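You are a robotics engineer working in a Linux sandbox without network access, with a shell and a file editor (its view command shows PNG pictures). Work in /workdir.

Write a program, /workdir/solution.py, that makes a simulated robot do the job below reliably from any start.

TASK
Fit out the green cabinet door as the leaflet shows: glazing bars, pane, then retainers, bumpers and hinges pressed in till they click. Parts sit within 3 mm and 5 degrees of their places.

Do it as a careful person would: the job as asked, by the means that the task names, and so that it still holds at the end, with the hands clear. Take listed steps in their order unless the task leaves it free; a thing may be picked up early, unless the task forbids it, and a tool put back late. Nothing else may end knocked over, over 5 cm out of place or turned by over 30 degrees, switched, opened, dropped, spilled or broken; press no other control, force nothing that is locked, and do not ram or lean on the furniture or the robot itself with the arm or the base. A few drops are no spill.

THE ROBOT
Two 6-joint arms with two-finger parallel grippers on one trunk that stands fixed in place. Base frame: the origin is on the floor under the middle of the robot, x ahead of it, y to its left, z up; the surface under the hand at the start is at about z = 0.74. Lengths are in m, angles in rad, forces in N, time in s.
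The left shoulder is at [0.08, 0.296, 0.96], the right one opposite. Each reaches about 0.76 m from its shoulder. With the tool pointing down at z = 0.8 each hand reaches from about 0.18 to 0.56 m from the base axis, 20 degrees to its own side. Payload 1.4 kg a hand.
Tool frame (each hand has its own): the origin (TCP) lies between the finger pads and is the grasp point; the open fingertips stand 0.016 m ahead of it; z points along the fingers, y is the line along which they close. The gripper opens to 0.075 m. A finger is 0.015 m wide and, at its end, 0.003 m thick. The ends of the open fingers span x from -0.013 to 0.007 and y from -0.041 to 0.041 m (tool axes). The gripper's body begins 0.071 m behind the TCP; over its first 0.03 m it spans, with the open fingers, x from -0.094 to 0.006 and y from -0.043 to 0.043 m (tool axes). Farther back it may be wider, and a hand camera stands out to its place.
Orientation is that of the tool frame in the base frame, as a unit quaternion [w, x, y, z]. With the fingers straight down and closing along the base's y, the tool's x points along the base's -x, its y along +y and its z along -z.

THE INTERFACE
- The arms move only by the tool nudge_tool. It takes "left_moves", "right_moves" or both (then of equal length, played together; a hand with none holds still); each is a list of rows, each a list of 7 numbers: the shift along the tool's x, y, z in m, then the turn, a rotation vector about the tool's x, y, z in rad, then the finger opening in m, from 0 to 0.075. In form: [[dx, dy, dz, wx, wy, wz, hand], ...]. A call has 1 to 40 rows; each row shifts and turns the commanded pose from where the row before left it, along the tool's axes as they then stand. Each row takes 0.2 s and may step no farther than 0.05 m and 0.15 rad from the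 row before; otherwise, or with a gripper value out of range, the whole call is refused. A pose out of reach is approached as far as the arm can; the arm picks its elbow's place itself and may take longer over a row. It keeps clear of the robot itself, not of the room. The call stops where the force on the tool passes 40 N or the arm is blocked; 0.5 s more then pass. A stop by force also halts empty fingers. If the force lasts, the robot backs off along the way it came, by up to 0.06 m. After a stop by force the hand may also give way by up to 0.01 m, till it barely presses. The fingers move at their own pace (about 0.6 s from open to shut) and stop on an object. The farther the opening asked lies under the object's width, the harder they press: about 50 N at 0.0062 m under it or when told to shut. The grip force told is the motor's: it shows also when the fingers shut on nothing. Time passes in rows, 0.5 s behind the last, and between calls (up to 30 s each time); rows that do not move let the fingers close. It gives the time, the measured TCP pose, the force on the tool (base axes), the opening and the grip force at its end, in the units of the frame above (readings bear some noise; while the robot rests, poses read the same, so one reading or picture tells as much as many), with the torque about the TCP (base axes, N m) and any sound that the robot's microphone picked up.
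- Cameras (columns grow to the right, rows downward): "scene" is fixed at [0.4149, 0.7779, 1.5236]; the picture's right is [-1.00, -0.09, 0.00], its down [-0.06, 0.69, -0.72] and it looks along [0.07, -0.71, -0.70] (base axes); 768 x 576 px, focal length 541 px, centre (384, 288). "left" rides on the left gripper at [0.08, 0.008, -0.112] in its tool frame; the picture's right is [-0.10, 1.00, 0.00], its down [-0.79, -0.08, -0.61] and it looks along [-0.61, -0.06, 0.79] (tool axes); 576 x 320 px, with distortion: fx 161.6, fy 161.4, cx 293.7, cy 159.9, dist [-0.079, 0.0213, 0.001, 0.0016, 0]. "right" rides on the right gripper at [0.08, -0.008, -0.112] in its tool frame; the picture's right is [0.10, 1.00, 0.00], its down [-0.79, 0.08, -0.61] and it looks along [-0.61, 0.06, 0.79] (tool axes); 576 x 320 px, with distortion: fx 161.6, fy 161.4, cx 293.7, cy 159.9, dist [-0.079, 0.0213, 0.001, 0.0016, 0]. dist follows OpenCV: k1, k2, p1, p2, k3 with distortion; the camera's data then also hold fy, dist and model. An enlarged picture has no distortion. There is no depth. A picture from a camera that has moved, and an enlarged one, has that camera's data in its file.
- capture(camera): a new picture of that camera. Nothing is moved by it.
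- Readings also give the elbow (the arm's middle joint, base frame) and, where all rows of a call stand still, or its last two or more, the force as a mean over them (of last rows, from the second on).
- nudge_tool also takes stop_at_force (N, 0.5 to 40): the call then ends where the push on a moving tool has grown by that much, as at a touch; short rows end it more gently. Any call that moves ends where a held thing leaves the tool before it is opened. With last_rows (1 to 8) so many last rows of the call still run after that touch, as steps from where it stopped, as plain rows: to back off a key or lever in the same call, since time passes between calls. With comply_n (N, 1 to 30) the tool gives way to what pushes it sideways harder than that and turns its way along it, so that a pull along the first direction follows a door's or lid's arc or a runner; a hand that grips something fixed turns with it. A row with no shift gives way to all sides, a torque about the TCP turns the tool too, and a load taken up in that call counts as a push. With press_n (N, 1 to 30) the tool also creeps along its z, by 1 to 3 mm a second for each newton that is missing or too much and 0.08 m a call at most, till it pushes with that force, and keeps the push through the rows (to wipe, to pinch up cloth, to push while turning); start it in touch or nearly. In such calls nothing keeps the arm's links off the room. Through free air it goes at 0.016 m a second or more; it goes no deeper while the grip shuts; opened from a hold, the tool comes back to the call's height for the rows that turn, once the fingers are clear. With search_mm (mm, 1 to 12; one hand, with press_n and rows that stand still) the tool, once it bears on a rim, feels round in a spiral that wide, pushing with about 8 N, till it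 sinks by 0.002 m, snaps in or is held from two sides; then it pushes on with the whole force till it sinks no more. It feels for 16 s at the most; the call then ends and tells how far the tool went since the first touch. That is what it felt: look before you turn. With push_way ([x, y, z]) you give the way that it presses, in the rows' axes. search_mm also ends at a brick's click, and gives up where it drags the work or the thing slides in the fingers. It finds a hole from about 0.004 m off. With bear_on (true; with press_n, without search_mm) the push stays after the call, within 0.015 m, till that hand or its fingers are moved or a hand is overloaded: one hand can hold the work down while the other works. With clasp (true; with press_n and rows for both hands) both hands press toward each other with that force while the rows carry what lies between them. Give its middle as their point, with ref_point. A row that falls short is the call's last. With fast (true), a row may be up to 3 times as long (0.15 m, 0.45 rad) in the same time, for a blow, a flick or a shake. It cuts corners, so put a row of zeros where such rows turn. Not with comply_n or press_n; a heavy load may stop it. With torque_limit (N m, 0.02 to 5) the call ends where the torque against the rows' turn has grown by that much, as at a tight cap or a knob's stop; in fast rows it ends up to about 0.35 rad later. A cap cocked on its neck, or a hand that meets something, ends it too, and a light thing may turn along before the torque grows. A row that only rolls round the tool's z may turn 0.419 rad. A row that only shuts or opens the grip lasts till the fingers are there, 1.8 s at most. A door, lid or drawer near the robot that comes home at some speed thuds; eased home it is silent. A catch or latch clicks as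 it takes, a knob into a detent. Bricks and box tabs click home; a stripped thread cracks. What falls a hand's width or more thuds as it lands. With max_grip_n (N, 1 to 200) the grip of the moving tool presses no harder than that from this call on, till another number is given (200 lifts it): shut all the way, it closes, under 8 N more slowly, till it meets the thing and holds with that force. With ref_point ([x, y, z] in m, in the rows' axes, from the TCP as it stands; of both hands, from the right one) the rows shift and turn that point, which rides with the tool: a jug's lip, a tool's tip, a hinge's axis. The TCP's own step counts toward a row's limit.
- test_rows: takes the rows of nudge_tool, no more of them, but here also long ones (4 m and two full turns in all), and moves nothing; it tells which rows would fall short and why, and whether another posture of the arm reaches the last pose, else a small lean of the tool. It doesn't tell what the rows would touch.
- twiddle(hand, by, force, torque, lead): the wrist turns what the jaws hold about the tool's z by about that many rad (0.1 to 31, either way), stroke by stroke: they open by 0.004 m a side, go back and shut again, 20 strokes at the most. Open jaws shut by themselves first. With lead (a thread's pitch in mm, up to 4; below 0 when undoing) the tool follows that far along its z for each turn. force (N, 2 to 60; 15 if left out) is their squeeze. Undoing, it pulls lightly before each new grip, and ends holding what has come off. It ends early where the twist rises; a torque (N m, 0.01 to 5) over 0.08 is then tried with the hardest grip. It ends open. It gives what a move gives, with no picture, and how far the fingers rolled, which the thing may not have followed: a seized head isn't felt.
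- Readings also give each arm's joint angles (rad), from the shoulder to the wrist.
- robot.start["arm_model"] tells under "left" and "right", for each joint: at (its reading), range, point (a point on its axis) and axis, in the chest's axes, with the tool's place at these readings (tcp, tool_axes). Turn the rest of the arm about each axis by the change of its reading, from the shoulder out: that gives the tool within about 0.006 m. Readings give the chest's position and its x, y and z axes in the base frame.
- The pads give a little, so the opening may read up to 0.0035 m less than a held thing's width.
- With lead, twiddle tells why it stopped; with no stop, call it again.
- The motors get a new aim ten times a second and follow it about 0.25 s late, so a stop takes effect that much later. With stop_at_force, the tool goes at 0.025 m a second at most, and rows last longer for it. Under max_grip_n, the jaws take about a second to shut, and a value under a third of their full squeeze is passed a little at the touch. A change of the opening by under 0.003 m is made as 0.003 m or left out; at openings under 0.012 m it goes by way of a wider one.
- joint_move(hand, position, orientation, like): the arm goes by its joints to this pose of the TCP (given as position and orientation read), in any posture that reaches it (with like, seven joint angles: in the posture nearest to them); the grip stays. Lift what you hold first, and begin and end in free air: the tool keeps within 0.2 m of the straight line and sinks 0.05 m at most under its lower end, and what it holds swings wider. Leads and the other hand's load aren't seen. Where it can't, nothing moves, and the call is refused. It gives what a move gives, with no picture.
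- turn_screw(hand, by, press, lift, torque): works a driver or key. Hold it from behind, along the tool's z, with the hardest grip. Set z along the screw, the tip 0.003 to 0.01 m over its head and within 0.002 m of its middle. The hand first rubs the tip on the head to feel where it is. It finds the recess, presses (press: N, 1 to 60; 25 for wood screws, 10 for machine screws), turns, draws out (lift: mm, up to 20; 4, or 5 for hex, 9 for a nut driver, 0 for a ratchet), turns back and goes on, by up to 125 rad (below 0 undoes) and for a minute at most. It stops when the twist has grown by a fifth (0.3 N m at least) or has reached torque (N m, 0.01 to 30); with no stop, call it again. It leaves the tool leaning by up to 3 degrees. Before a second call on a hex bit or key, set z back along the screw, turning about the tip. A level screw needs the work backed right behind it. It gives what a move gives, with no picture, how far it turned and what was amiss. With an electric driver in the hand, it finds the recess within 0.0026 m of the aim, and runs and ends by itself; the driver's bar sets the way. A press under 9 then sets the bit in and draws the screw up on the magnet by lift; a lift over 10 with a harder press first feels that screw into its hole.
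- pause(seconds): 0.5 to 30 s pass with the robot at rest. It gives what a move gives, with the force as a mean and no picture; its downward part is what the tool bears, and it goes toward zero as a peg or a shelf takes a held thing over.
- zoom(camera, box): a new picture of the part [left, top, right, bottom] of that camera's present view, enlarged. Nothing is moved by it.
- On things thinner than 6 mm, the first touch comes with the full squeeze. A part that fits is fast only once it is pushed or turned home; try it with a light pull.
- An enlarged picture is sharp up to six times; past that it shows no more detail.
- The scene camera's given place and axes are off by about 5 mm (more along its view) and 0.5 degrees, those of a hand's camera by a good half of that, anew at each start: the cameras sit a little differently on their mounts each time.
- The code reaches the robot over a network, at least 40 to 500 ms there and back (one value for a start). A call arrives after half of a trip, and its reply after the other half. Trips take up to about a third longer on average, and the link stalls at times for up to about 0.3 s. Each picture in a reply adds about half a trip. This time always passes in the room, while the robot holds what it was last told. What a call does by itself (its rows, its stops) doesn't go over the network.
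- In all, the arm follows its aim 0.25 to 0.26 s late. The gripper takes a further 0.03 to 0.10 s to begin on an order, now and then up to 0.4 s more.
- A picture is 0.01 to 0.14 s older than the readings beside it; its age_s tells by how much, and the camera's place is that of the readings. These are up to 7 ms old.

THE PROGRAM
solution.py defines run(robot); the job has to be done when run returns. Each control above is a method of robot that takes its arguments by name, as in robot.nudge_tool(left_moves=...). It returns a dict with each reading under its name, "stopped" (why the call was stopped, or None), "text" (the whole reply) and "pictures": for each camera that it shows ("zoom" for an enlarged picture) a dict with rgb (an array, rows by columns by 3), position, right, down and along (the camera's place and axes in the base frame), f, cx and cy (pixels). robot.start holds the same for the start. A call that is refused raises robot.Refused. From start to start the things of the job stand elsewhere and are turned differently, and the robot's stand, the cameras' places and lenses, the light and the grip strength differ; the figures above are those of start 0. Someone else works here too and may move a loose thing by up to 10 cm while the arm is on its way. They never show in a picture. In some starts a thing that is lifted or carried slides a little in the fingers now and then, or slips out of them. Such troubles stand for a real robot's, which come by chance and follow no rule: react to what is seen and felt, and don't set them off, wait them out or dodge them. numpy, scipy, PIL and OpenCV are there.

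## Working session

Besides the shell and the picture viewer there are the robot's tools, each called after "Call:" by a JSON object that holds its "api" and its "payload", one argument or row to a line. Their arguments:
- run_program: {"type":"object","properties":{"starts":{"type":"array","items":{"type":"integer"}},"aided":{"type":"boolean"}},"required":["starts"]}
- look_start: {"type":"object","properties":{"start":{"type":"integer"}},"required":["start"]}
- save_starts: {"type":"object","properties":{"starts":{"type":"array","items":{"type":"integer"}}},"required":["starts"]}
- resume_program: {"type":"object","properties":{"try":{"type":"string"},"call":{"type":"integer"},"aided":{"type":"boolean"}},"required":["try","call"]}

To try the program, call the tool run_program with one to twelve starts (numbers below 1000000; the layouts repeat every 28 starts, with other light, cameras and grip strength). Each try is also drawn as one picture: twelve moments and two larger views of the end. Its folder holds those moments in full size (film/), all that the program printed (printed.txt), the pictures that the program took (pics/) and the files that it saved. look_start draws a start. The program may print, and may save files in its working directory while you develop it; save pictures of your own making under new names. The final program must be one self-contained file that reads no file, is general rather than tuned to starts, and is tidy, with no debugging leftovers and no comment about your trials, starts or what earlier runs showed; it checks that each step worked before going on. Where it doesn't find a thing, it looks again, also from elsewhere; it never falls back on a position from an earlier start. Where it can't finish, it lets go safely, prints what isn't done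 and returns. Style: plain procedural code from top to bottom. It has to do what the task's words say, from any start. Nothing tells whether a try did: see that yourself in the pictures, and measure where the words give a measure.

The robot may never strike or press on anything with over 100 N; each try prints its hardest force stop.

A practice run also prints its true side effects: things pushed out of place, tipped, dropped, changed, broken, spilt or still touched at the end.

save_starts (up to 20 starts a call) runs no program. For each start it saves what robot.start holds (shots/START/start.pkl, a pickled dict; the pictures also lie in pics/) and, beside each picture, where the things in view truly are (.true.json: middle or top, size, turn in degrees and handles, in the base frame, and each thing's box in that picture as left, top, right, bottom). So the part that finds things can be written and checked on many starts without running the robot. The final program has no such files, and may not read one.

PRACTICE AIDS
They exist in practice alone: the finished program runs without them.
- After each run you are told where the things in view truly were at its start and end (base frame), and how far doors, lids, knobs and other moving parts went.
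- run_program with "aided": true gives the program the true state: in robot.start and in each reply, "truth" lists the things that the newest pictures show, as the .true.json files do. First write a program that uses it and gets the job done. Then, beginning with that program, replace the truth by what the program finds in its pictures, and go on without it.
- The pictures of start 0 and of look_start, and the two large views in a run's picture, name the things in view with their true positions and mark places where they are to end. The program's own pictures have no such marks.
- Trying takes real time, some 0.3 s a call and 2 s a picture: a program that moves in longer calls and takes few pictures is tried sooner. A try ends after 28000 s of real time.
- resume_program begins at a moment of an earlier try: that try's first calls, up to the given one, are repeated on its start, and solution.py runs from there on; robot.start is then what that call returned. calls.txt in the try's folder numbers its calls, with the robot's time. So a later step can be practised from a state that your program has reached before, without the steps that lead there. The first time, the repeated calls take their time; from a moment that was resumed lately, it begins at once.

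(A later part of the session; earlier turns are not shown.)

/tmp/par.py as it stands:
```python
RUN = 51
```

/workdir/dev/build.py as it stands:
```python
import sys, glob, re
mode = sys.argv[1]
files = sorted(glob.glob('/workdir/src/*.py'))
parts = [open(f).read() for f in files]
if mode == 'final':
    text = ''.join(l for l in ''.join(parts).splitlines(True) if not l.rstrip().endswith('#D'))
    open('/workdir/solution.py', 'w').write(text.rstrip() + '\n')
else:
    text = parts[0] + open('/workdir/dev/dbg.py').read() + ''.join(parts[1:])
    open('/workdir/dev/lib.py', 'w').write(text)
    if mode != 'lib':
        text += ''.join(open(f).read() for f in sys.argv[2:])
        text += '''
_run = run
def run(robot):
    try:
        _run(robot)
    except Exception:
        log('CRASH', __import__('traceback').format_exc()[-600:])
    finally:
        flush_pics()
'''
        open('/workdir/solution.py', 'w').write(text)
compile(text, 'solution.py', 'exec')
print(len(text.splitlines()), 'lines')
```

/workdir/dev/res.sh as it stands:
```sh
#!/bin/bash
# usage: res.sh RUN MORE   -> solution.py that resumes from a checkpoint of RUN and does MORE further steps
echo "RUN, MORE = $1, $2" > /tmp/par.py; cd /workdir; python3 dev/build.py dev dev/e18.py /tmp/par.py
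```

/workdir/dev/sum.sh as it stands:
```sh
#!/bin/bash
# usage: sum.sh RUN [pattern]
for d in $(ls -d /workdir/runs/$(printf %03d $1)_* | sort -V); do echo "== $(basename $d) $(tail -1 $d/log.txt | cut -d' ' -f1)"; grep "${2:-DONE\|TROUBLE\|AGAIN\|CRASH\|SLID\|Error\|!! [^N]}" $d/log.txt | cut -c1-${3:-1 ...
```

```bash
cd /workdir; cat src/f_pick.py
```

```text
# ---------------------------------------------------------------- finding and picking up

def part_kind(name, shape, colour, level, rest, yaws, proof, grip, leeway, width, opening, wobble, slides,
              looks=(35, 7), roll=0.005):
    """What the program knows of a kind of part. Lengths are given in mm.

    level: the height of its coloured face; rest: the height at which it waits; roll: how askew it may lie there;
    looks: the heights from which the hand looks at it; proof: the share of its edges that must then show;
    grip: where the fingertips go, give or take the leeway; leans: the tilts of the tool to try, in degrees;
    wobble: by how much it may roll, pitch and yaw as it is gripped; slides: how it may sink and pitch in the fingers
    later on; may_sink: how far it may sink there and still be fitted.
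    """
    return dict(name=name, shape=shape, colour=colour, level=level * MM, rest=rest * MM, roll=roll,
                yaws=np.radians(yaws), looks=np.array(looks) * MM, proof=proof, grip=np.array(grip) * MM,
                leeway=np.array(leeway) * MM, leans=(29, 18, 8), width=width * MM, opening=opening * MM,
                wobble=np.array(wobble) * 1e-3, slides=np.array(slides) * [MM, 1],
                may_sink=0.003 if colour == GREEN else np.inf, corners=np.vstack([solid['corners'] for solid in shape]))


BAR_SLIDES = [(drop, pitch) for drop in (0, 5) for pitch in (0, 0.12, 0.25)]
KINDS = {kind['name']: kind for kind in (
    part_kind('long bar', LONG_BAR, GREEN, level=12, rest=0, yaws=range(0, 180, 3), proof=0.56, grip=(-70, 0, 2),
              leeway=(5, 2.5, 2.5), width=14, opening=23, wobble=(8, 6, 8), slides=BAR_SLIDES),
    part_kind('short bar', SHORT_BAR, GREEN, level=12, rest=0, yaws=range(0, 180, 4), proof=0.45, grip=(-30, 0, 2),
              leeway=(5, 2.5, 2.5), width=14, opening=23, wobble=(8, 6, 8), slides=BAR_SLIDES),
    part_kind('pane', PANE, BLUE, level=4, rest=0, yaws=range(0, 180, 10), proof=0.8, grip=(0, 0, 9),
              leeway=(4, 2.5, 3.5), width=3, opening=24, wobble=(8, 6, 8), slides=[(d, 0) for d in range(0, 24, 4)]),
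    part_kind('retainer', RETAINER, WHITE, level=20, rest=6, yaws=[0], proof=0.3, grip=(-2.3, 0, 14),
              leeway=(3.3, 2.5, 2.5), width=14, opening=21, wobble=(80, 30, 0.1), slides=[(0, 0), (4, 0)]),
    part_kind('bumper', BUMPER, GREY, level=24, rest=6, yaws=[0], proof=0.3, grip=(-2.3, 0, 13.5),
              leeway=(3.3, 2.5, 2.5), width=16, opening=24, wobble=(60, 30, 0.1), slides=[(0, 0), (4, 0)]),
    part_kind('hinge', HINGE, METAL, level=13.5, rest=0, yaws=range(0, 360, 12), proof=0.3, grip=(4, 0, 36),
              leeway=(4, 2.5, 6), width=18, opening=30, wobble=(10, 10, 10), slides=[(d, 0) for d in range(0, 48, 6)],
              looks=(55, 7)),
    part_kind('toppled hinge', TOPPLED_HINGE, METAL, level=15, rest=25.5, yaws=range(-100, 70, 6), proof=0.2,
              grip=(17, 0, -11), leeway=(4, 3, 4), width=66.5, opening=75, wobble=(200, 10, 10), slides=[(0, 0)],
              looks=(100, 70), roll=0.25))}
CARRY = 0.1   # how high a part is lifted
CLEAR = 0.16  # the height of the fingertips at which an empty hand may travel
SURVEY_VIEWS = ((0.38, 0.3, 0.97, 0, 8), (0.48, 0.3, 0.97, 0, 18), (0.52, 0.38, 0.97, 10, 22), (0.3, 0.26, 0.97, 0, 0),
                (0.44, 0.16, 0.98, -20, 15), (0.3, 0.02, 0.96, -20, 6))


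def rolled(kind, turns):
    """A kind of bar after some quarter turns about its length."""
    turn = pose(rot([turns * np.pi / 2, 0, 0]), [0, 0, 6 + turns % 2]) @ flat(0, 0, -6)
    return dict(kind, shape=[box(*apply(turn, solid['corners'][[0, -1]] / MM).T, GREEN) for solid in kind['shape']])


def surroundings(hand, fitted):
    """The gripper, the door and the parts fitted to it, as the camera sees them."""
    T = inv(camera(hand))
    return own_bodies(hand) + [(DOOR, T)] + [(shape, T @ place) for shape, place in fitted]


def over_door(place):
    return abs(place[0, 3]) < 0.13 and abs(place[1, 3]) < 0.18


def facing(hand, kind, place):
    """The same place of a part, with its x as near to the arm's own direction as its symmetry allows."""
    yaw, out = yaw_of(place), outward(hand, place[:3, 3])
    if len(kind['yaws']) == 1:
        yaw = out
    elif kind['colour'] in (GREEN, BLUE) and np.cos(yaw - out) < 0:
        yaw += np.pi
    return flat(*place[:3, 3], yaw)


def sight_part(hand, kind, guess, pictures, fitted, reaches, steps=()):
    """The fit of a resting part near the guess, with its pose in the door's frame."""
    eye = camera(hand)
    spread = [0.008, 0.008, 0.002, kind['roll'], 0.005, 0.1 if len(kind['yaws']) > 1 else 1e-4]
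    riders = [(BLOCK_TOP, np.eye(4))] if len(kind['yaws']) == 1 and not over_door(guess) else []
    others = surroundings(hand, fitted)
    fit = match(pictures, kind['shape'], inv(eye) @ guess, spread, others, reaches, riders)
    if fit['weakest'] < kind['proof'] + 0.1:
        fit = search(pictures, kind['shape'], fit, inv(eye) @ guess, spread, others, reaches, steps, riders)
    log('  part', round(fit['share'], 2), fit['count'], (eye @ fit['pose'])[:3, 3] * 1e3, between(guess, eye @ fit['pose']) * 1e3, round(fit['weakest'], 2))  #D
    return dict(fit, pose=eye @ fit['pose'])


def survey(hand, kind, fitted, floor):
    """The fits of all loose parts of this kind that the camera sees on the table, or on the door if floor is raised."""
    height, width = hand['lens']['rgb'].shape[:2]
    picture = snap(hand, [width / 4, 0, 3 * width / 4, height / 2])
    found = []
    for place, score in candidates(picture, camera(hand), kind['shape'], kind['colour'], floor + kind['level'],
                                   kind['yaws'], own_bodies(hand), 0.002, 6):
        loose = all(np.linalg.norm((place - other)[:2, 3]) > 0.025 for _, other in fitted)
        log('  cand', kind['name'], place[:2, 3] * 1e3, round(np.degrees(yaw_of(place))), round(score, 2)) if 'top' in kind['name'] or floor else None  #D
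        if score > 0.5 and loose and over_door(place) == (floor > 0):
            fit = sight_part(hand, kind, raised(place, floor + kind['rest']), [picture], fitted, (8, 5, 3, 2))
            if (score > 0.7 or score + fit['weakest'] > 1.38) and fit['share'] > 0.65 and fit['count'] >= 10:
                found.append(fit)
    return found


def find(hand, sorts, fitted):
    """Look from view after view for each sort (a kind and a floor) in turn. Gives the kind and the place of
    the clearest loose bar or the nearest loose fitting; after mishaps, of another."""
    views = [from_base(hand, *view) for view in SURVEY_VIEWS]
    for kind, floor in sorts:
        for view in views:
            if solve(hand, view) is None:
                continue
            travel(hand, view)
            found = survey(hand, kind, fitted, floor)
            if kind['colour'] == GREEN:
                found.sort(key=lambda fit: -fit['weakest'])
            else:
                found.sort(key=lambda fit: np.linalg.norm(fit['pose'][:2, 3] - foot_of(hand)))
            if found:
                return kind, facing(hand, kind, found[hand['mishaps'] // 2 % len(found)]['pose'])
    raise Trouble('no %s was found' % sorts[0][0]['name'])


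def turns_of(hand, kind, place, fitted):
    """By how many quarter turns a bar lies rolled, as told by where its laps show from its left and right."""
    shares, yaw = np.zeros(4), outward(hand, place[:3, 3])
    for aside in (0.07, -0.07):
        over = apply(flat(*place[:3, 3], yaw), [0, aside, 0.13])
        travel(hand, drawn_in(hand, leaning(over, yaw, np.radians(15))))
        pictures = [close_up(hand, apply(place, kind['corners'] * [0.5, 1, 1]), 4)]
        for turns in range(4):
            shares[turns] += sight_part(hand, rolled(kind, turns), place, pictures, fitted, (20, 12, 8, 5, 3))['share']
        log('TURNS', kind['name'], shares * 100, pictures[0]['n'], true_part(kind['name'], place[:3, 3])); pickle.dump((kind['name'], place, fitted), open('my/%04d.turn' % pictures[0]['n'], 'wb'))  #D
    return int(shares.argmax())


def grasp_of(kind, place, tilt):
    return place @ leaning(kind['grip'], 0, tilt)


def choose_tilt(hand, kind, places, least):
    """The least lean of the tool with which the arm reaches the part at all these places, or None."""
    for tilt in np.radians(range(least, 70)):
        grasps = [raised(grasp_of(kind, place, tilt), height) for place in places for height in (0, CARRY)]
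        if min((grasp @ hand['mount'])[2, 3] for grasp in grasps) < 0.02:
            break
        if all(solve(hand, grasp, hand['at'], BENT) is not None for grasp in grasps):
            return tilt
    return None


def choose_grasp(hand, kind, place, target, leans):
    """A grip that serves at both places, or None. Near the robot's body the gripper has no room:
    it then takes a round part from the side, and a bar farther out."""
    place = facing(hand, kind, place)
    ways = [(kind, place)]
    if len(kind['yaws']) == 1:
        ways += [(kind, place @ flat(0, 0, 0, hand['side'] * turn)) for turn in (0.25, 0.5, 0.75, 1)]
    elif kind['colour'] == GREEN:
        ways += [(dict(kind, grip=kind['grip'] + [0.05, 0, 0]), place)]
    for least in leans:
        for kind, place in ways:
            tilt = choose_tilt(hand, kind, [place, target], least)
            approach = [place @ flat(-0.015, 0, height) for height in (CARRY, -0.01)]
            if tilt is not None and has_room(hand, [grasp_of(kind, spot, tilt) for spot in approach]):
                return kind, place, tilt
    return None


def sight_held(hand, pictures, fitted):
    """Correct the hand's idea of how the part sits in its fingers. A large change needs strong evidence."""
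    held = hand['held']
    others = surroundings(dict(hand, held=None), fitted)
    kind, guess = held['kind'], inv(hand['mount']) @ held['grasped']
    shape = [solid for solid in kind['shape'] if solid['look'] != GLASS]
    pivot, wobble = kind['grip'] + 0.005 * UP, kind['wobble']
    tight = spread_about(pivot, [0.001, 0.0007, 0.0005, *wobble])
    fit = slid = match(pictures, shape, guess, tight, others, (10, 6, 3, 2))
    if fit['share'] < 0.85:
        loose = spread_about(pivot, [0.003, 0.001, 0.003, *wobble + [0, 0.05 * (kind['colour'] != BLUE), 0]])
        starts = [tipped(guess, pivot, -drop * UP, [0, pitch, 0]) for drop, pitch in kind['slides']]
        slid = best_of(match(pictures, shape, start, loose, others, (20, 12, 8, 5, 3, 2)) for start in starts)
    log('  held', round(fit['share'], 2), fit['count'], between(guess, fit['pose']) * 1e3, 'slid', round(slid['share'], 2), slid['count'], between(guess, slid['pose']) * 1e3)  #D
    needed = max(fit['share'] + 0.1, np.clip(2 * fit['share'], 0.4, 0.85))
    if slid['share'] > needed and slid['count'] > 1.1 * fit['count'] + 5:
        log('SLID', kind['name'], between(guess, slid['pose']) * 1e3)  #D
        held['pose'] = held['grasped'] = hand['mount'] @ slid['pose']
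        if between(guess, slid['pose'])[2] < -kind['may_sink']:
            raise Trouble('the %s has slid too far in the fingers' % kind['name'])
    elif fit['share'] > 0.4:
        held['pose'] = hand['mount'] @ fit['pose']


def held_pose(hand):
    return tool(hand) @ hand['held']['pose']


def holding_at(hand, place):
    """The tool's pose that puts the held part at this place."""
    return place @ inv(hand['held']['pose'])


def check_hold(hand):
    kind = hand['held']['kind']
    if not 0.7 * kind['width'] - 0.001 < hand['width'] < kind['width'] + 0.002:
        hand['held'] = None
        raise Trouble('the %s is not in the fingers' % kind['name'])


def carry(hand, target):
    """Take the held part over a place. The wide pane goes by a spot nearer the robot, to have room to turn."""
    source = hand['held']['source']
    if hand['held']['kind']['name'] == 'pane' and source[0, 3] > -0.03:
        travel(hand, holding_at(hand, flat(-0.04, source[1, 3], CARRY, yaw_of(source))))
    goal = drawn_in(hand, holding_at(hand, raised(target, CARRY)))
    if held_pose(hand)[:3, 2] @ target[:3, 2] < 0.9:
        glide(hand, goal, 0.02)
    else:
        travel(hand, goal)
    check_hold(hand)


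def look_again(hand, kind, place, tilt, height, fitted):
    """Hover over a resting part and tell its place anew."""
    hover(hand, raised(grasp_of(kind, place, tilt), height))
    if over_door(place):
        sight_door(hand, fitted, [whole_view(hand)])
    pictures = [close_up(hand, apply(place, kind['corners']), 12)]
    steps = np.diag([0.008, 0.005, 0.004, 1.8 * kind['roll'], 0, 0])[[3, 2, 0, 1]]
    steps, reaches = (steps / 2, (12, 8, 5, 3)) if height < 0.02 else (steps, (20, 12, 8, 5, 3))
    fit = sight_part(hand, kind, place, pictures, fitted, reaches, steps)
    if fit['weakest'] < kind['proof']:
        raise Trouble('the %s is no longer where it was' % kind['name'])
    return flat(*fit['pose'][:3, 3], yaw_of(fit['pose']))


def take_hold(hand, kind, place, target, fitted):
    """Close in on a resting part, looking twice on the way, and grip it."""
    choice = choose_grasp(hand, kind, place, target, kind['leans'])
    if choice is None:
        raise Trouble('the %s is out of reach' % kind['name'])
    kind, place, tilt = choice
    log('PICK', hand['name'], kind['name'], place[:3, 3] * 1e3, 'yaw', round(np.degrees(yaw_of(place))), 'tilt', round(np.degrees(tilt)))  #D
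    if hand['grip'] != kind['opening']:
        set_grip(hand, kind['opening'])
    travel(hand, raised(grasp_of(kind, place, tilt), CARRY))
    place = look_again(hand, kind, place, tilt, kind['looks'][0], fitted)
    allowance = np.zeros(3)
    for higher, ease in ((0, 1), (0.005, 1), (0.005, 1.15), (0.005, 1.4)):
        place = look_again(hand, kind, place, tilt, kind['looks'][1] + higher, fitted)
        come_down(hand, grasp_of(kind, place @ flat(*allowance), tilt), FINGERTIP, 0.006, 0.0005)
        miss = apply(inv(place) @ tool(hand), FINGERTIP) - kind['grip']
        log('  grasp miss', miss * 1e3)  #D
        if (np.abs(miss) < ease * kind['leeway']).all():
            break
        allowance = np.clip(allowance - 0.5 * miss, -0.003, 0.003)
    else:
        raise Trouble('the fingers would not settle round the %s' % kind['name'])
    local = inv(tool(hand)) @ place
    set_grip(hand, 0.0)
    log('  width', hand['width'], hand['reply'][hand['name'] + '_grip_force'], local[:3, 3] * 1e3)  #D
    pitch = np.arctan2(local[0, 2], local[2, 2])
    local = pose(rot([0, pitch, 0]), local[:3, 3] * [1, 0, 1])
    hand['held'] = dict(kind=kind, pose=local, grasped=local, source=place, allowance=np.array([-0.0007, 0]))
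    check_hold(hand)
    return grasp_of(kind, place, tilt)


def pick(hand, kind, place, target, fitted):
    """Lift a part from its place, in a grip with which it can be set on the target."""
    grasp = take_hold(hand, kind, place, target, fitted)
    glide(hand, raised(grasp, 0.03))
    glide(hand, raised(grasp, CARRY), 0.02)
    check_hold(hand)
    corners = apply(held_pose(hand), kind['corners'])
    sight_held(hand, [close_up(hand, np.r_[corners, corners - 0.6 * kind['slides'][-1, 0] * UP], 12)], fitted)
    log('  up', apply(held_pose(hand), centre_of(kind)) * 1e3, round(np.degrees(lean_of(held_pose(hand)))), 'truth', true_part(kind['name'], held_pose(hand)[:3, 3]))  #D
    if held_pose(hand)[2, 3] < CARRY - 0.01:
        rise(hand, CARRY - held_pose(hand)[2, 3])
```

```bash
cd /workdir; cat src/g_fit.py src/h_run.py; cat dev/e18.py dev/dbg.py
```

```text
# ---------------------------------------------------------------- fitting

def misfit(hand, target, points):
    """How far these points of the held part are from their places, along the target's axes."""
    return apply(inv(target) @ held_pose(hand), points) - points


def look_over(hand, target, fitted):
    """Correct the hand's pose by the door, and the held part's pose by what shows of it."""
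    check_hold(hand)
    corners = hand['held']['kind']['corners']
    near = np.clip(corners, [-1, -0.035, 0], [0.03, 0.035, 1])
    points = np.r_[apply(held_pose(hand), near), apply(raised(target, 0.012), near)]
    pictures = [whole_view(hand), close_up(hand, points, 6)]
    sight_door(hand, fitted, pictures)
    sight_held(hand, pictures[1:], fitted)
    log('  at', between(target, held_pose(hand)) * 1e3, 'truth', true_part(hand['held']['kind']['name'], held_pose(hand)[:3, 3]), 'est', apply(held_pose(hand), centre_of(hand['held']['kind'])) * 1e3, round(np.degrees(lean_of(held_pose(hand)))))  #D


def watch(hand, target, points, fitted):
    """The misfit of these points by a new picture."""
    sight_door(hand, fitted, [whole_view(hand)], (0.002, 0.008), (5, 3, 2))
    return misfit(hand, target, points)


def push(hand, target, point, force):
    """The load with which a point of the held part pushes with a force, along the target's axes."""
    return load_for(hand, apply(hand['held']['pose'], point), target[:3, :3] @ force)


def lean(hand, place, load):
    """Ease the held part toward a place against what it touches."""
    q = reach(hand, holding_at(hand, place))
    aim = q + load + (DEAD_BAND + BACKLASH) * np.clip((q - links(hand)) / 0.002, -1, 1)
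    if not play(hand, np.linspace(hand['aim'], aim, 7)[1:]):
        raise Trouble('the %s arm was stopped' % hand['name'])
    check_hold(hand)


def land(hand, place, point, fitted, target, above=0.016):
    """Hover over a place, look, and set this point of the held part down on it."""
    hover(hand, holding_at(hand, raised(place, above)))
    look_over(hand, target, fitted)
    come_down(hand, holding_at(hand, place), apply(hand['held']['pose'], point), above - 0.004, 0.004)


def work_in(hand, target, fitted, point, depth, weight, spots, stance):
    """Rub a point of the held part to and fro under a light weight, from spot to spot, till it has sunk to the depth.

    stance gives the part's place and any further load for the point's height and the number of the rub.
    """
    free = np.abs(spots).max(0) > 0
    spots, spot, way, grade, gentle, level = list(np.array(spots) * MM), None, np.zeros(2), 0, 0.75, np.inf
    for rub in range(20):
        off = watch(hand, target, point, fitted)
        log('  work', grade * way, off * 1e3, true_part(hand['held']['kind']['name'], held_pose(hand)[:3, 3]))  #D
        aside = np.linalg.norm(off[:2] * free)
        if hand['clicked'] or off[2] < depth or aside > 0.01:
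            return hand['clicked'] or aside < 0.004
        ahead = 0 if spot is None else way @ (spot - off[:2])
        if off[2] < level - 0.0015:
            grade = 0
        elif ahead > 0 and grade < 1.9:
            grade = max(grade + 0.25, gentle)
        elif spots:
            spot = -MM * unit(off[:2] * free) if spot is None else spots.pop(0)
            gentle *= 0.6 if ahead < -0.002 else 1
            way, grade = unit((spot - off[:2]) * free), gentle
        else:
            break
        level = off[2]
        place, load = stance(max(level - 0.002, 0), rub if grade else 0)
        lean(hand, place, load + push(hand, target, point, weight * np.r_[grade * way, -1 + 0.6 * max(grade - 1, 0)]))
    return False


def seat_bar(hand, target, fitted):
    """Near end first: slide it into its notch and draw it against the rebate, then swing the far end into its own."""
    kind = hand['held']['kind']
    far, middle = np.array([kind['corners'][:, 0].max(), 0, 0]), np.zeros(3)
    near, spots, on_top = -far, [(0, 2), (0, -2.5), (0, 4), (0, -4)], kind['name'] == 'short bar'

    def lying(x, near_height, far_height):
        return tipped(target, near, [x, 0, near_height], [0, (near_height - far_height) / (2 * far[0]), 0])

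    def near_down(height, rub):
        return lying(-0.001, height, 0.026), push(hand, target, near, [-0.8, 0, 0])

    def far_down(height, rub):
        if on_top and height < 0.0115:
            return lying(0, 0.012 - height, height), push(hand, target, near, [3 * (-1) ** rub * (rub > 0), 0, -1.3])
        return lying(0, 0, height), push(hand, target, near, [-0.7, 0, -2.2])

    land(hand, lying(0.0028, 0.012, 0.026), near, fitted, target)
    if not work_in(hand, target, fitted, near, 0.003, 2.2, spots, near_down):
        return False
    for draw in (2, 3.5, 5):
        if misfit(hand, target, near)[0] > 0.0018:
            lean(hand, lying(0, 0, 0.026), push(hand, target, near, [-draw, 0, -1]))
            watch(hand, target, near, fitted)
            log('  draw', misfit(hand, target, near) * 1e3)  #D
    if misfit(hand, target, near)[0] > 0.004:
        return False
    if not work_in(hand, target, fitted, far, 0.0085 if on_top else 0.003, 0.1 / far[0], spots, far_down):
        return False
    if on_top:
        # The bar now lies level on the long one: shake it in its play till their laps meet.
        for x, y in ((0, 0), (3, 3), (-3, -3), (3, -3), (-3, 3), (4.5, 4.5), (-4.5, -4.5), (4.5, -4.5), (-4.5, 4.5)):
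            if misfit(hand, target, middle)[2] > 0.003:
                lean(hand, raised(target, 0.002), push(hand, target, middle, [x, y, -2.2]))
                watch(hand, target, middle, fitted)
                log('  shake', x, y, *misfit(hand, target, np.array([near, far])) * 1e3, true_part('bar', target[:3, 3]))  #D
    else:
        # The short bars come down tipped, which shifts their laps outward: leave this bar on the far side of its play.
        lean(hand, target, push(hand, target, kind['grip'], -UP) + push(hand, target, middle, [0, 2.5, 0]))
    lean(hand, target, push(hand, target, kind['grip'], -3 * UP))
    off = watch(hand, target, np.array([near, far, kind['grip']]), fitted)
    log('  seated', *off * 1e3, true_part('bar', target[:3, 3]))  #D
    return off[:2, 2].max() < 0.004 and off[2, 2] < 0.0026


def seat_pane(hand, target, fitted):
    """One corner first: draw it into the rebate's corner, then lower the rest."""
    corners = np.array([[-129, 79, 0], [-129, -79, 0], [129, 79, 0], [129, -79, 0]]) * MM
    inward, tip = np.array([-1, 1, 0]), np.array([-0.04, -0.025, 0])
    land(hand, tipped(target, corners[0], -0.004 * inward, tip), corners[0], fitted, target, 0.025)
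    log('  landed', *misfit(hand, target, corners) * 1e3)  #D
    for force in (0.9, 1.7, 2.4):
        load = push(hand, target, corners[0], force * inward - 1.1 * UP)
        lean(hand, tipped(target, corners[0], 0.001 * inward, tip), load)
        log('  drawn', *misfit(hand, target, corners) * 1e3)  #D
    for turn in (0, 0.015, -0.015, 0):
        load = push(hand, target, corners[0], (2 if turn else 1) * inward) + push(hand, target, np.zeros(3), -2.6 * UP)
        lean(hand, tipped(target, corners[0], 0.001 * inward, [0, 0, turn]), load)
        log('  level', *misfit(hand, target, corners) * 1e3)  #D
    lean(hand, target, push(hand, target, np.zeros(3), -2.6 * UP))
    off = watch(hand, target, corners, fitted)
    log('  seen', *off * 1e3, true_part('pane', target[:3, 3]))  #D
    return off[:, 2].max() < 0.0035


def seat_peg(hand, target, fitted):
    """Lower a retainer, bumper or hinge into its hole, as far as it goes freely."""
    foot, rim = np.zeros(3), TOP * MM - target[2, 3]
    spots = [(2.5, 0), (-2.5, 0), (0, 2), (0, -2), (4.5, 0), (-4.5, 0)]

    def upright(height, rub):
        return target @ flat(0, 0, height, 0.025 * np.sin(rub * np.pi / 2)), 0

    held = hand['held']
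    land(hand, target @ flat(*held['allowance'], rim), foot, fitted, target, 0.012)
    held['allowance'] = np.clip(held['allowance'] - 0.5 * misfit(hand, target, foot)[:2], -0.003, 0.003)
    return work_in(hand, target, fitted, foot, rim / 2, 2, spots, upright)


def pulse(hand, q, point):
    """From the angles q, press a point of the tool down in short pulses of growing force until something clicks."""
    load = load_for(hand, point, -UP)
    per_newton = gap(chain(hand, q)[0], chain(hand, q + load)[0])
    step = min(0.042 / np.linalg.norm(per_newton[:3]), 0.13 / np.linalg.norm(per_newton[3:]))
    for force in (16, 23, 30, 37, 44, 51):
        if hand['clicked']:
            return
        # A soft arm that bears hard for long counts as blocked, so the harder pulses are the quicker ones.
        fast = force > 25
        ramp = np.linspace(1, force, int(force / step / (3 if fast else 1)) + 2)
        if not play(hand, [q + load * f for f in np.r_[ramp, ramp[::-1]]], fast):
            reset_aim(hand, q)
        log('  press', round(force), len(ramp), gap(tool_at(hand, q), tool(hand)) * 1e3, hand['width'], true_part(DBG.get('part', 'x'), tool(hand)[:3, 3]))  #D
        if hand['held']:
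            check_hold(hand)


def press_home(hand, target, fitted):
    """Press the held part into its hole."""
    off = watch(hand, target, np.zeros(3), fitted)
    point = apply(hand['held']['pose'], hand['held']['kind']['grip'][2] * UP)
    pulse(hand, reach(hand, raised(tool(hand), -off[2])), point)


def press_top(hand, kind, target, fitted):
    """Press on top of a part that stands in its hole, with the tips of the shut fingers."""
    head = kind['corners'][kind['corners'][:, 2] == kind['corners'][:, 2].max()]
    kind = dict(kind, grip=head.mean(0) + [-0.0015, 0, 0.0025])
    target = facing(hand, kind, target)
    tilt = choose_tilt(hand, kind, [target], 29)
    if tilt is None:
        raise Trouble('the %s is out of reach' % kind['name'])
    goal = grasp_of(kind, target, tilt)
    set_grip(hand, 0.0)
    travel(hand, raised(goal, CARRY))
    for _ in range(4):
        hover(hand, raised(goal, 0.012))
        sight_door(hand, fitted, [whole_view(hand)])
        come_down(hand, goal, FINGERTIP, 0.008, 0.004)
        sight_door(hand, fitted, [whole_view(hand)], (0.002, 0.008), (5, 3, 2))
        miss = apply(inv(target) @ tool(hand), FINGERTIP) - kind['grip']
        log('  top', kind['name'], round(np.degrees(tilt)), miss * 1e3); close_up(hand, apply(target, head), 12)  #D
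        if np.linalg.norm(miss[:2]) < 0.0025:
            pulse(hand, links(hand), FINGERTIP)
            break
    rise(hand, 0.035)


def let_go(hand):
    """Take the load off, open the fingers and rise clear."""
    opening = hand['held']['kind']['opening'] if hand['held'] else max(hand['grip'], 0.03)
    play(hand, [hand['q']])
    hand['held'] = None
    set_grip(hand, opening)
    if abs(tool(hand)[2, 1]) > 0.5:
        # One finger of a rolled hand lies under the part, and has to be drawn out lengthwise.
        glide(hand, tool(hand) @ flat(0, 0, -0.03), 0.004)
    rise(hand, 0.035)


def put_back(hand):
    """Return the held part to where it was taken from."""
    source = hand['held']['source']
    rise(hand, max(CARRY - held_pose(hand)[2, 3], 0.01))
    carry(hand, source)
    hover(hand, holding_at(hand, raised(source, 0.02)))
    come_down(hand, holding_at(hand, source), FINGERTIP, 0.014, 0.002)
    let_go(hand)


def shows_in_place(hand, kind, target, fitted):
    pictures = [whole_view(hand), close_up(hand, apply(target, kind['corners']), 12)]
    sight_door(hand, fitted + [(kind['shape'], target)], pictures)
    spread = [0.001, 0.001, 0.001, 0.003, 0.003, 0.01 if len(kind['yaws']) > 1 else 1e-4]
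    fit = match(pictures[1:], kind['shape'], inv(camera(hand)) @ target, spread, surroundings(hand, fitted), (5, 3, 2))
    off = between(target, camera(hand) @ fit['pose'])
    log('INSPECT', kind['name'], round(fit['share'], 2), round(fit['weakest'], 2), fit['count'], off * 1e3, true_part(kind['name'], target[:3, 3]))  #D
    return fit['share'] > 0.45 and np.linalg.norm(off[:3]) < 0.003


# ---------------------------------------------------------------- the job

STAGE = flat(-0.105, 0.07, TOP * MM)  # a spot on the door's near rail that both hands reach
ASIDE = flat(-0.185, 0, 0, -np.pi / 2)  # a spot on the table before the door, where a bar can be gripped anew
RAIL = flat(-0.105, 0.147, TOP * MM, -0.12)  # a spot on the end rail, where a bar juts out and can be rolled
NEAR = flat(-0.165, 0.305, 0.0255, -np.pi / 2)  # a spot so near the left arm that its fingers can point backward


def take_turn(hands, name):
    """One hand works at a time, while the other waits at its side."""
    park(hands['right' if name == 'left' else 'left'])
    return hands[name]


def set_down(hand, kind, place, spot, fitted):
    """Move a part to a spot from which it can be taken on."""
    pick(hand, kind, place, spot, fitted)
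    carry(hand, spot)
    land(hand, spot, np.zeros(3), fitted, spot, 0.012)
    lean(hand, spot, push(hand, np.eye(4), kind['grip'], -UP))
    log('  set', between(spot, held_pose(hand)) * 1e3, hand['reply'][hand['name'] + '_wrist_force']); whole_view(hand)  #D
    let_go(hand)
    whole_view(hand); log('STAGED', spot[:3, 3] * 1e3, true_part(kind['name'], spot[:3, 3]))  #D
    rise(hand, 0.06)
    return spot


def roll_back(hand, kind, place, turns, fitted):
    """Undo a quarter turn of a bar: set it on its edge, past the tipping point, then take it to the table."""
    kind = dict(kind, grip=np.array([-58, 0, 3]) * MM, opening=0.03, proof=0.2, may_sink=np.inf)
    on_edge = tipped(RAIL, np.array([0, 0.007, 0]), 0, [np.radians(-63), 0, 0])
    set_down(hand, rolled(kind, turns), place, on_edge, fitted)
    return set_down(hand, rolled(kind, turns - 1), RAIL @ flat(0, 0.013, 0), ASIDE, fitted)


def fetch_bar(hand, kind, target, fitted):
    """Find a loose bar, and see that it lies the right way up where the hand can take it to the target."""
    _, place = find(hand, [(rolled(kind, turns), 0) for turns in (0, 1, 3, 2)], fitted)
    for _ in range(7):
        turns = turns_of(hand, kind, place, fitted) if hand['wary'] else 0
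        if turns:
            place = roll_back(hand, kind, place, turns, fitted)
        elif choose_grasp(hand, kind, place, target, kind['leans'][:1]) is None:
            return set_down(hand, kind, place, ASIDE, fitted)
        else:
            return place
    raise Trouble('the %s does not lie the right way up' % kind['name'])


def fetch_hinge(hand, fitted):
    """Find a loose hinge. One that has toppled is brought near by its flange, then taken by its arm with the fingers
    pointing backward, and swung upright."""
    names = ('hinge', 'toppled hinge')[::-1 if hand['mishaps'] % 3 == 2 else 1]
    kind, place = find(hand, [(KINDS[name], floor) for floor in (0, TOP * MM) for name in names], fitted)
    if kind['name'] == 'hinge':
        return place
    set_down(hand, kind, place, NEAR, fitted)
    kind = dict(kind, grip=np.array([60, 0, -15.5]) * MM, leeway=np.array([6, 4, 3]) * MM, width=0.02, opening=0.04,
                leans=(-16,))
    set_down(hand, kind, NEAR, STAGE @ inv(TOPPLED), fitted)
    return STAGE


def fetch(hand, kind, target, fitted):
    """The place of a loose part that rests ready to be picked up."""
    if kind['colour'] == GREEN:
        return fetch_bar(hand, kind, target, fitted)
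    if kind['name'] == 'hinge':
        return fetch_hinge(hand, fitted)
    return find(hand, [(kind, 0)], fitted)[1]


def stand_clear(hands):
    """Empty the hands and bring them up to a safe height. A part that is not yet fast goes back where it was."""
    for hand in hands.values():
        if hand['held'] and not hand['clicked']:
            put_back(hand)
        elif hand['grip'] == 0:
            let_go(hand)
        height = apply(tool(hand), FINGERTIP)[2]
        if height < CLEAR - 0.015:
            rise(hand, CLEAR - height)


def put_in(hand, kind, place, target, fitted):
    """Take a part from its place and set it in the door, pressing home those that click."""
    seat = {GREEN: seat_bar, BLUE: seat_pane}.get(kind['colour'], seat_peg)
    target = facing(hand, kind, target)
    if place is None:
        place = fetch(hand, kind, target, fitted)
    pick(hand, kind, place, target, fitted)
    carry(hand, target)
    checkpoint('carried%d' % len(fitted), *DBG['hands'].values(), target, fitted)  #D
    for _ in range(8 if seat is seat_peg else 4):
        if seat(hand, target, fitted) or hand['clicked']:
            break
        log('AGAIN')  #D
    else:
        raise Trouble('the %s would not go in' % kind['name'])
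    if seat is seat_peg:
        press_home(hand, target, fitted)
    let_go(hand)
    if not hand['clicked'] and not shows_in_place(hand, kind, raised(target, 0.0015 * (seat is seat_peg)), fitted):
        raise Trouble('the %s does not show in its place' % kind['name'])


def fit_part(hands, name, kind, target, fitted):
    """Put a part in and make it fast, trying again after a mishap. False if it is in but has not clicked."""
    for hand in hands.values():
        hand.update(clicked=False, mishaps=0)
    staged, placed, presses = None, False, 0
    DBG['part'] = kind['name']  #D
    for _ in range(10):
        try:
            stand_clear(hands)
            fast = any(hand['clicked'] for hand in hands.values()) or placed and kind['colour'] in (GREEN, BLUE)
            if fast or presses == 3:
                log('DONE', kind['name'], true_part(kind['name'], target[:3, 3]))  #D
                fitted.append((kind['shape'], target))
                checkpoint('done%d' % len(fitted), hands['left'], hands['right'], fitted)  #D
                return fast
            if placed:
                log('PRESS AGAIN')  #D
                presses += 1
                press_top(take_turn(hands, 'left' if target[1, 3] > 0.05 else 'right'), kind, target, fitted)
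            elif name == 'right' and kind['name'] == 'hinge' and staged is None:
                left = take_turn(hands, 'left')
                staged = set_down(left, kind, fetch(left, kind, STAGE, fitted), STAGE, fitted)
            else:
                put_in(take_turn(hands, name), kind, staged, target, fitted)
                placed = True
        except Trouble as trouble:
            log('TROUBLE', trouble, [true_part(kind['name'], np.array(t['centre']) - [0.535, -0.05, 0.74]) for t in DBG.get('truth', []) if kind['name'].split()[-1] in t['name']])  #D
            print('Trying again: %s.' % trouble)
            staged = None
            for hand in hands.values():
                hand.update(mishaps=hand['mishaps'] + 1, wary=True)
    raise Trouble('the %s could not be fitted' % kind['name'])


STEPS = ([('left', 'long bar', flat(0, 0, NOTCH * MM, -np.pi / 2))]
         + [('left', 'short bar', flat(0, y * MM, NOTCH * MM)) for y in SHORT_BARS]
         + [('right', 'pane', flat(0, 0, LEDGE * MM, np.pi / 2))]
         + [('left', 'retainer', flat(x * MM, y * MM, 0.012)) for x, y in RETAINER_HOLES]
         + [('left', 'bumper', flat(x * MM, y * MM, 0.0115)) for x, y in BUMPER_HOLES]
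         + [(name, 'hinge', flat(x * MM, y * MM, 0.010)) for name, (x, y) in zip(('right', 'left'), CUPS)])


def run(robot):
    hands = {name: make_hand(robot, name) for name in ('left', 'right')}
    DBG['hands'] = hands  #D
    fitted = []
    try:
        for name in ('right', 'left'):
            get_bearings(take_turn(hands, name))
        for name, part, target in STEPS:
            if not fit_part(hands, name, KINDS[part], target, fitted):
                print('Not done: a %s is in its hole but did not click.' % part)
        log('FINISHED')  #D
    except (Trouble, robot.Refused) as trouble:
        log('CRASH', __import__('traceback').format_exc()[-400:])  #D
        print('Stopped: %s. Not done: %s.' % (trouble, ', '.join(part for _, part, _ in STEPS[len(fitted):])))
    try:
        stand_clear(hands)
        for hand in hands.values():
            park(hand)
    except (Trouble, robot.Refused) as trouble:
        print('The hands are not parked: %s.' % trouble)


def run(robot):
    state = find_checkpoint(robot, RUN)
    hands = DBG['hands'] = dict(left=state[0], right=state[1])
    for hand in hands.values():
        hand.setdefault('mishaps', 0); hand['held'] and hand['held'].setdefault('allowance', np.zeros(2)); hand.setdefault('clicked', False)
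    fitted = state[-1]
    if len(state) == 4:
        hand = [h for h in hands.values() if h['held']][0]
        kind, target = hand['held']['kind'], state[2]
        seat = {GREEN: seat_bar, BLUE: seat_pane}.get(kind['colour'], seat_peg)
        for _ in range(4):
            if seat(hand, target, fitted) or hand['clicked']:
                break
            log('AGAIN')
        if seat is seat_peg:
            press_home(hand, target, fitted)
        let_go(hand)
        shows_in_place(hand, kind, target, fitted)
        fitted.append((kind['shape'], target))
    for name, part, target in STEPS[len(fitted):][:MORE]:
        fit_part(hands, name, KINDS[part], target, fitted)
    stand_clear(hands)
import pickle, time, os
np.set_printoptions(precision=1, suppress=True, linewidth=220)
LOGF = open('log.txt' if os.path.exists('.link') else os.devnull, 'a')
DBG = dict(calls=0, pics=[], clock=0, n=0)
def log(*a):
    print(f"{DBG['calls']}/{DBG['clock']:.0f}s", ' '.join(' '.join(str(k).split(' ')).replace('  ', ' ').replace('  ', ' ').replace('[ ', '[') for k in a), file=LOGF, flush=True)
def note_reply(hand, reply):
    hand['reply'] = reply
    if 'truth' in reply: DBG['truth'] = reply['truth']
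    if 'arm_model' in reply: return
    DBG['calls'] += 1; DBG['clock'] = reply['clock']
    extra = [l for l in reply['text'].split('\n') if not l.startswith(('left_', 'right_', 'chest', 'clock', 'left joints', 'right joints', 'stops so far', 'stopped in'))]
    if extra or reply['stopped']: log('  !!', reply['stopped'], extra)
def note_picture(hand, picture, shot):
    DBG['calls'] += 1
    picture['dbg'] = {}; picture['n'] = DBG['calls']
    os.makedirs('my', exist_ok=True)
    pickle.dump(dict(raw=cv2.imencode('.png', shot['rgb'])[1], f=picture['f'], centre=picture['centre'], hand=dump_hand(hand)), open(f"my/{DBG['calls']:04d}.pkl", 'wb'))
    DBG['pics'].append(picture); flush_pics(8)
def dump_hand(hand):
    d = {k: v for k, v in hand.items() if k not in ('robot', 'reply')}
    d['lens'] = dict(d['lens'], rgb=np.broadcast_to(np.uint8(0), d['lens']['rgb'].shape[:2] + (0,)))
    return d
def draw(picture, k=1.5):
    im = cv2.resize(np.clip(picture['rgb'], 0, 255).astype(np.uint8)[..., ::-1], None, fx=k, fy=k, interpolation=cv2.INTER_CUBIC)
    for d in picture['dbg'].values():
        for u, v, ok in zip(*d):
            cv2.circle(im, tuple(np.round(((u + .5) * k - .5) * 8).astype(int)), 7, (0, 255, 0) if ok and np.linalg.norm(u - v) < 1.5 else (0, 0, 255), -1, cv2.LINE_AA, 3)
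    return im
def flush_pics(keep=0):
    while len(DBG['pics']) > keep:
        p = DBG['pics'].pop(0); cv2.imwrite(f"my/{p['n']:04d}.jpg", draw(p), [cv2.IMWRITE_JPEG_QUALITY, 88])
def load_pic(path):
    d = pickle.load(open(path, 'rb'))
    return dict(rgb=(cv2.imdecode(d['raw'], 1) * d['hand']['gain']).astype(np.float32), f=d['f'], centre=d['centre'], dbg={}), d['hand']


def checkpoint(tag, *state):
    pickle.dump((DBG['calls'], [dump_hand(s) if isinstance(s, dict) and 'robot' in s else s for s in state]), open(f'ck_{tag}.pkl', 'wb'))
    log('CHECKPOINT', tag, DBG['calls'])
def restore(robot, path):
    DBG['calls'], state = pickle.load(open(path, 'rb'))
    for s in state:
        if isinstance(s, dict) and 'mount' in s:
            s['robot'] = robot
            if s['held']: s['held']['kind'] = KINDS[s['held']['kind']['name']]; s['held'].setdefault('grasped', s['held']['pose'])
    return state
def true_part(name, near):
    things = [t for t in DBG.get('truth', []) if name.split()[-1] in t['name']]
    if not things: return None
    t = min(things, key=lambda t: np.linalg.norm(np.array(t['centre']) - [0.535, -0.05, 0.74] - near))
    return '%.0f %.0f %.0f y%.0f t%.0f' % (*(np.array(t['centre']) - [0.535, -0.05, 0.74]) * 1e3, t['yaw'], t['tilt'])
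def find_checkpoint(robot, run):
    import glob
    best = None
    for f in glob.glob(f'/workdir/runs/{run:03d}_start*/ck_*.pkl'):
        for s in pickle.load(open(f, 'rb'))[1]:
            if isinstance(s, dict) and 'mount' in s:
                d = np.abs(np.array(robot.start[s['name'] + '_joint angles'])[JOINTS] - s['q']).max()
                if best is None or d < best[0]: best = (d, f)
                break
    log('restore', best)
    return restore(robot, best[1])
def centre_of(kind):
    c = kind['corners']; return (c.min(0) + c.max(0)) / 2
def lean_of(T):
    return np.arccos(np.clip(T[2, 2], -1, 1))
```

```bash
cd /workdir; grep CHECKPOINT runs/056_start61/log.txt | tail -3; tail -25 runs/056_start61/log.txt | cut -c1-260; dev/res.sh 56 1
```

```text
489/715s CHECKPOINT done10 489
565/824s CHECKPOINT carried10 565
627/901s CHECKPOINT done11 627
622/891s  door 0.95 163 [0. -0.2 -0.1 0.5 -1.8 0.3]
623/894s  !! None ['heard: snap']
623/894s  press 16 5 [0.8 0.2 2. 3.3 -13.4 0.5] 0.0174 107 -110 50 y-90 t0
627/901s DONE hinge 107 -110 50 y-90 t0
627/901s CHECKPOINT done11 627
631/908s  part 0.42 14 [59.3 714. 0.1] [-0.2 -1.6 0.1 0. -0. 6. ] 0.22
632/911s  travel lead [0.7 18.3 -24.6 -5. 6. 1.4]
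633/911s  part 0.61 31 [166.3 443.4 0.3] [-2.2 -5.4 0.3 0. 0. -28.8] 0.51
633/911s  part 0.5 25 [212.7 710.1 -0.1] [0.6 4.1 -0.1 0. -0. -11.1] 0.41
633/911s  part 0.6 6 [116.8 707.6 -0. ] [-4.2 -2.1 -0. 0. 0. -10.1] 0.26
635/913s  part 0.55 16 [200.3 714.2 0.2] [-1.6 2.3 0.2 -0. 0. 10.9] 0.38
635/913s  part 0.65 17 [163.1 444.5 0.3] [-0.8 -5.5 0.3 0.1 0. 30.3] 0.59
635/913s  part 0.3 8 [204.8 817.6 -0.1] [-7.7 1.8 -0.1 -0.1 -0. -28.5] 0.11
635/913s  part 0.32 8 [86.3 715.3 -0.1] [-0.1 1.3 -0.1 -0. -0. 12.4] 0.08
635/913s  part 0.43 20 [261.4 131.9 0.5] [-5.4 2.4 0.5 0.1 -0. 17.2] 0.34
639/920s  part 0.63 27 [171.5 452.9 0.7] [0.6 -9.7 0.7 0.1 0.1 -2.8] 0.58
641/924s CRASH  if not fit_part(hands, name, KINDS[part], target, fitted):
   ~~~~~~~~^^^^^^^^^^^^^^^^^^^^^^^^^^^^^^^^^^^^^^^^^^
 File "solution.py", line 1627, in fit_part
 place = find(hand, [(kind, 0)], fitted)[1]
   ~~~~^^^^^^^^^^^^^^^^^^^^^^^^^^^
 File "solution.py", line 1056, in find
 raise Trouble('no %s was found' % sorts[0][0]['name'])
<run_path>.Trouble: no hinge was found

1654 lines
```

Call:
{"api": "resume_program", "payload": {
  "try": "056_start61",
  "call": 627,
  "aided": true
}}

```text
start 61: the program ran to its end; ended at 1086 s after 123 calls; force stops 0; side effects: none; picture: runs/057_start61/film.png
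truly, at the start (base frame, m): long glazing bar middle [0.462, 0.194, 0.746], turned -3.0 degrees; short glazing bar middle [0.443, 0.243, 0.746], turned -97.0 degrees; short glazing bar middle [0.49, 0.284, 0.746], turned -91.0 degrees; clear pane middle [0.577, -0.406, 0.757], turned -28.0 degrees; glass retainer middle [0.423, 0.384, 0.758], turned -65.0 degrees; glass retainer middle [0.47, 0.406, 0.758], turned -65.0 degrees; glass retainer middle [0.517, 0.428, 0.758], turned -65.0 degrees; glass retainer middle [0.443, 0.341, 0.758], turned -65.0 degrees; stem bumper middle [0.49, 0.363, 0.757], turned -65.0 degrees; stem bumper middle [0.537, 0.385, 0.757], turned -65.0 degrees; cup hinge middle [0.614, 0.26, 0.78], turned -97.0 degrees; cup hinge middle [0.608, 0.401, 0.78], turned -83.0 degrees; green door frame middle [0.535, -0.05, 0.751], turned -90.0 degrees; fittings block middle [0.48, 0.384, 0.748], turned -65.0 degrees
truly, at the end (base frame, m): long glazing bar middle [0.535, -0.05, 0.751], turned -90.0 degrees; short glazing bar middle [0.535, -0.008, 0.751], turned -90.0 degrees; short glazing bar middle [0.535, -0.09, 0.751], turned -90.0 degrees; clear pane middle [0.535, -0.05, 0.774], turned 90.0 degrees; glass retainer middle [0.534, -0.187, 0.765], turned -123.0 degrees; glass retainer middle [0.534, 0.087, 0.765], turned -101.0 degrees; glass retainer middle [0.447, -0.049, 0.765], turned -121.0 degrees; glass retainer middle [0.621, -0.05, 0.765], turned -99.0 degrees; stem bumper middle [0.429, -0.204, 0.763], turned -117.0 degrees; stem bumper middle [0.429, 0.106, 0.763], turned -96.0 degrees; cup hinge middle [0.642, -0.16, 0.79], turned -90.0 degrees; cup hinge middle [0.642, 0.06, 0.79], turned -90.0 degrees; green door frame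 middle [0.534, -0.05, 0.751], turned -90.0 degrees; leaflet middle [0.875, -0.126, 0.873], turned -95.0 degrees; fittings block middle [0.473, 0.385, 0.748], turned -61.0 degrees
```

```bash
cd /workdir; dev/sum.sh 57 "TROUBLE\|AGAIN\|SLID\|thud\|force on\|CRASH\|DONE\|PICK" 150; grep -n "PICK\|AGAIN\|TROUBLE\|DONE" runs/056_start58/log.txt | head -30 | cut -c1-200
```

```text
== 057_start61 750/1086s
648/934s PICK left toppled hinge [121. 452.2 25.4] yaw -12 tilt 42
679/979s PICK left toppled hinge [-165. 305. 25.5] yaw -90 tilt -16
708/1025s PICK left hinge [-105. 70. 22.] yaw 0 tilt 46
750/1086s DONE hinge 107 110 50 y-90 t0
46:57/84s PICK left long bar [-132.2 247.9 -0.5] yaw -6 tilt 31
83:109/156s DONE long bar 0 1 11 y-90 t0
87:114/162s PICK left short bar [0.2 346.3 -0.1] yaw 3 tilt 37
134:173/243s DONE short bar 0 -40 11 y-90 t0
138:178/248s PICK left short bar [-91.5 292.7 -0.5] yaw 2 tilt 29
200:245/336s AGAIN
214:263/359s AGAIN
250:299/403s AGAIN
288:337/450s AGAIN
289:337/450s TROUBLE the short bar would not go in ['0 0 11 y-90 t0', '-1 41 16 y-90 t4', '0 -41 11 y-90 t0']
302:358/482s PICK left short bar [-91.1 292.6 -0.1] yaw 2 tilt 29
360:428/573s DONE short bar 0 41 11 y-90 t0
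363:433/581s PICK right pane [-32.1 -328.4 0. ] yaw 19 tilt 32
387:473/643s DONE pane 0 -1 34 y90 t0
393:478/652s PICK left retainer [-154.6 447.2 5.8] yaw 17 tilt 51
413:511/706s DONE retainer 0 -138 25 y-165 t0
418:515/712s PICK left retainer [-143. 493.4 5.7] yaw 23 tilt 46
437:544/763s DONE retainer 87 0 25 y-156 t0
441:548/768s PICK left retainer [-92.5 481.7 5.8] yaw 19 tilt 29
461:578/815s DONE retainer -1 137 25 y-146 t0
464:582/819s PICK left retainer [-40.9 470.4 5.8] yaw 15 tilt 29
484:610/863s DONE retainer -87 -1 25 y-161 t0
488:614/868s PICK left bumper [-103.9 433.8 5.9] yaw 13 tilt 38
509:651/927s DONE bumper -105 -156 23 y-169 t0
512:655/933s PICK left bumper [-54.1 421.9 6. ] yaw 10 tilt 29
542:696/993s PRESS AGAIN
551:716/1023s DONE bumper -105 154 23 y-141 t0
555:720/1027s PICK left hinge [87. 436.1 0.1] yaw -33 tilt 32
568:753/1078s PICK right hinge [-105. 70. 22.] yaw 0 tilt 37
592:790/1133s DONE hinge 108 -111 50 y-90 t0
```

```bash
cd /workdir; cat dev/e25.py
```

```text
def run(robot):
    hands = DBG['hands'] = {name: make_hand(robot, name) for name in ('left', 'right')}
    fitted = []
    hand = take_turn(hands, 'left')
    get_bearings(hand)
    rolls = int(abs(robot.start['left_position'][0]) * 1e4) % 3 + 1
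    try:
        for name, part, target in STEPS[:2]:
            fit_part(hands, name, KINDS[part], target, fitted)
        kind = KINDS['short bar']
        home = place = find(hand, [(kind, 0)], fitted)[1]
        for k in range(rolls):
            place = roll_back(hand, kind, place, -k, fitted)
        set_down(hand, rolled(kind, -rolls), place, home, fitted)
        hand['wary'] = True
        log('TEST', rolls)
        name, part, target = STEPS[2]
        fit_part(hands, name, KINDS[part], target, fitted)
    except Exception as t:
        log('CRASH', __import__('traceback').format_exc()[-400:])
```

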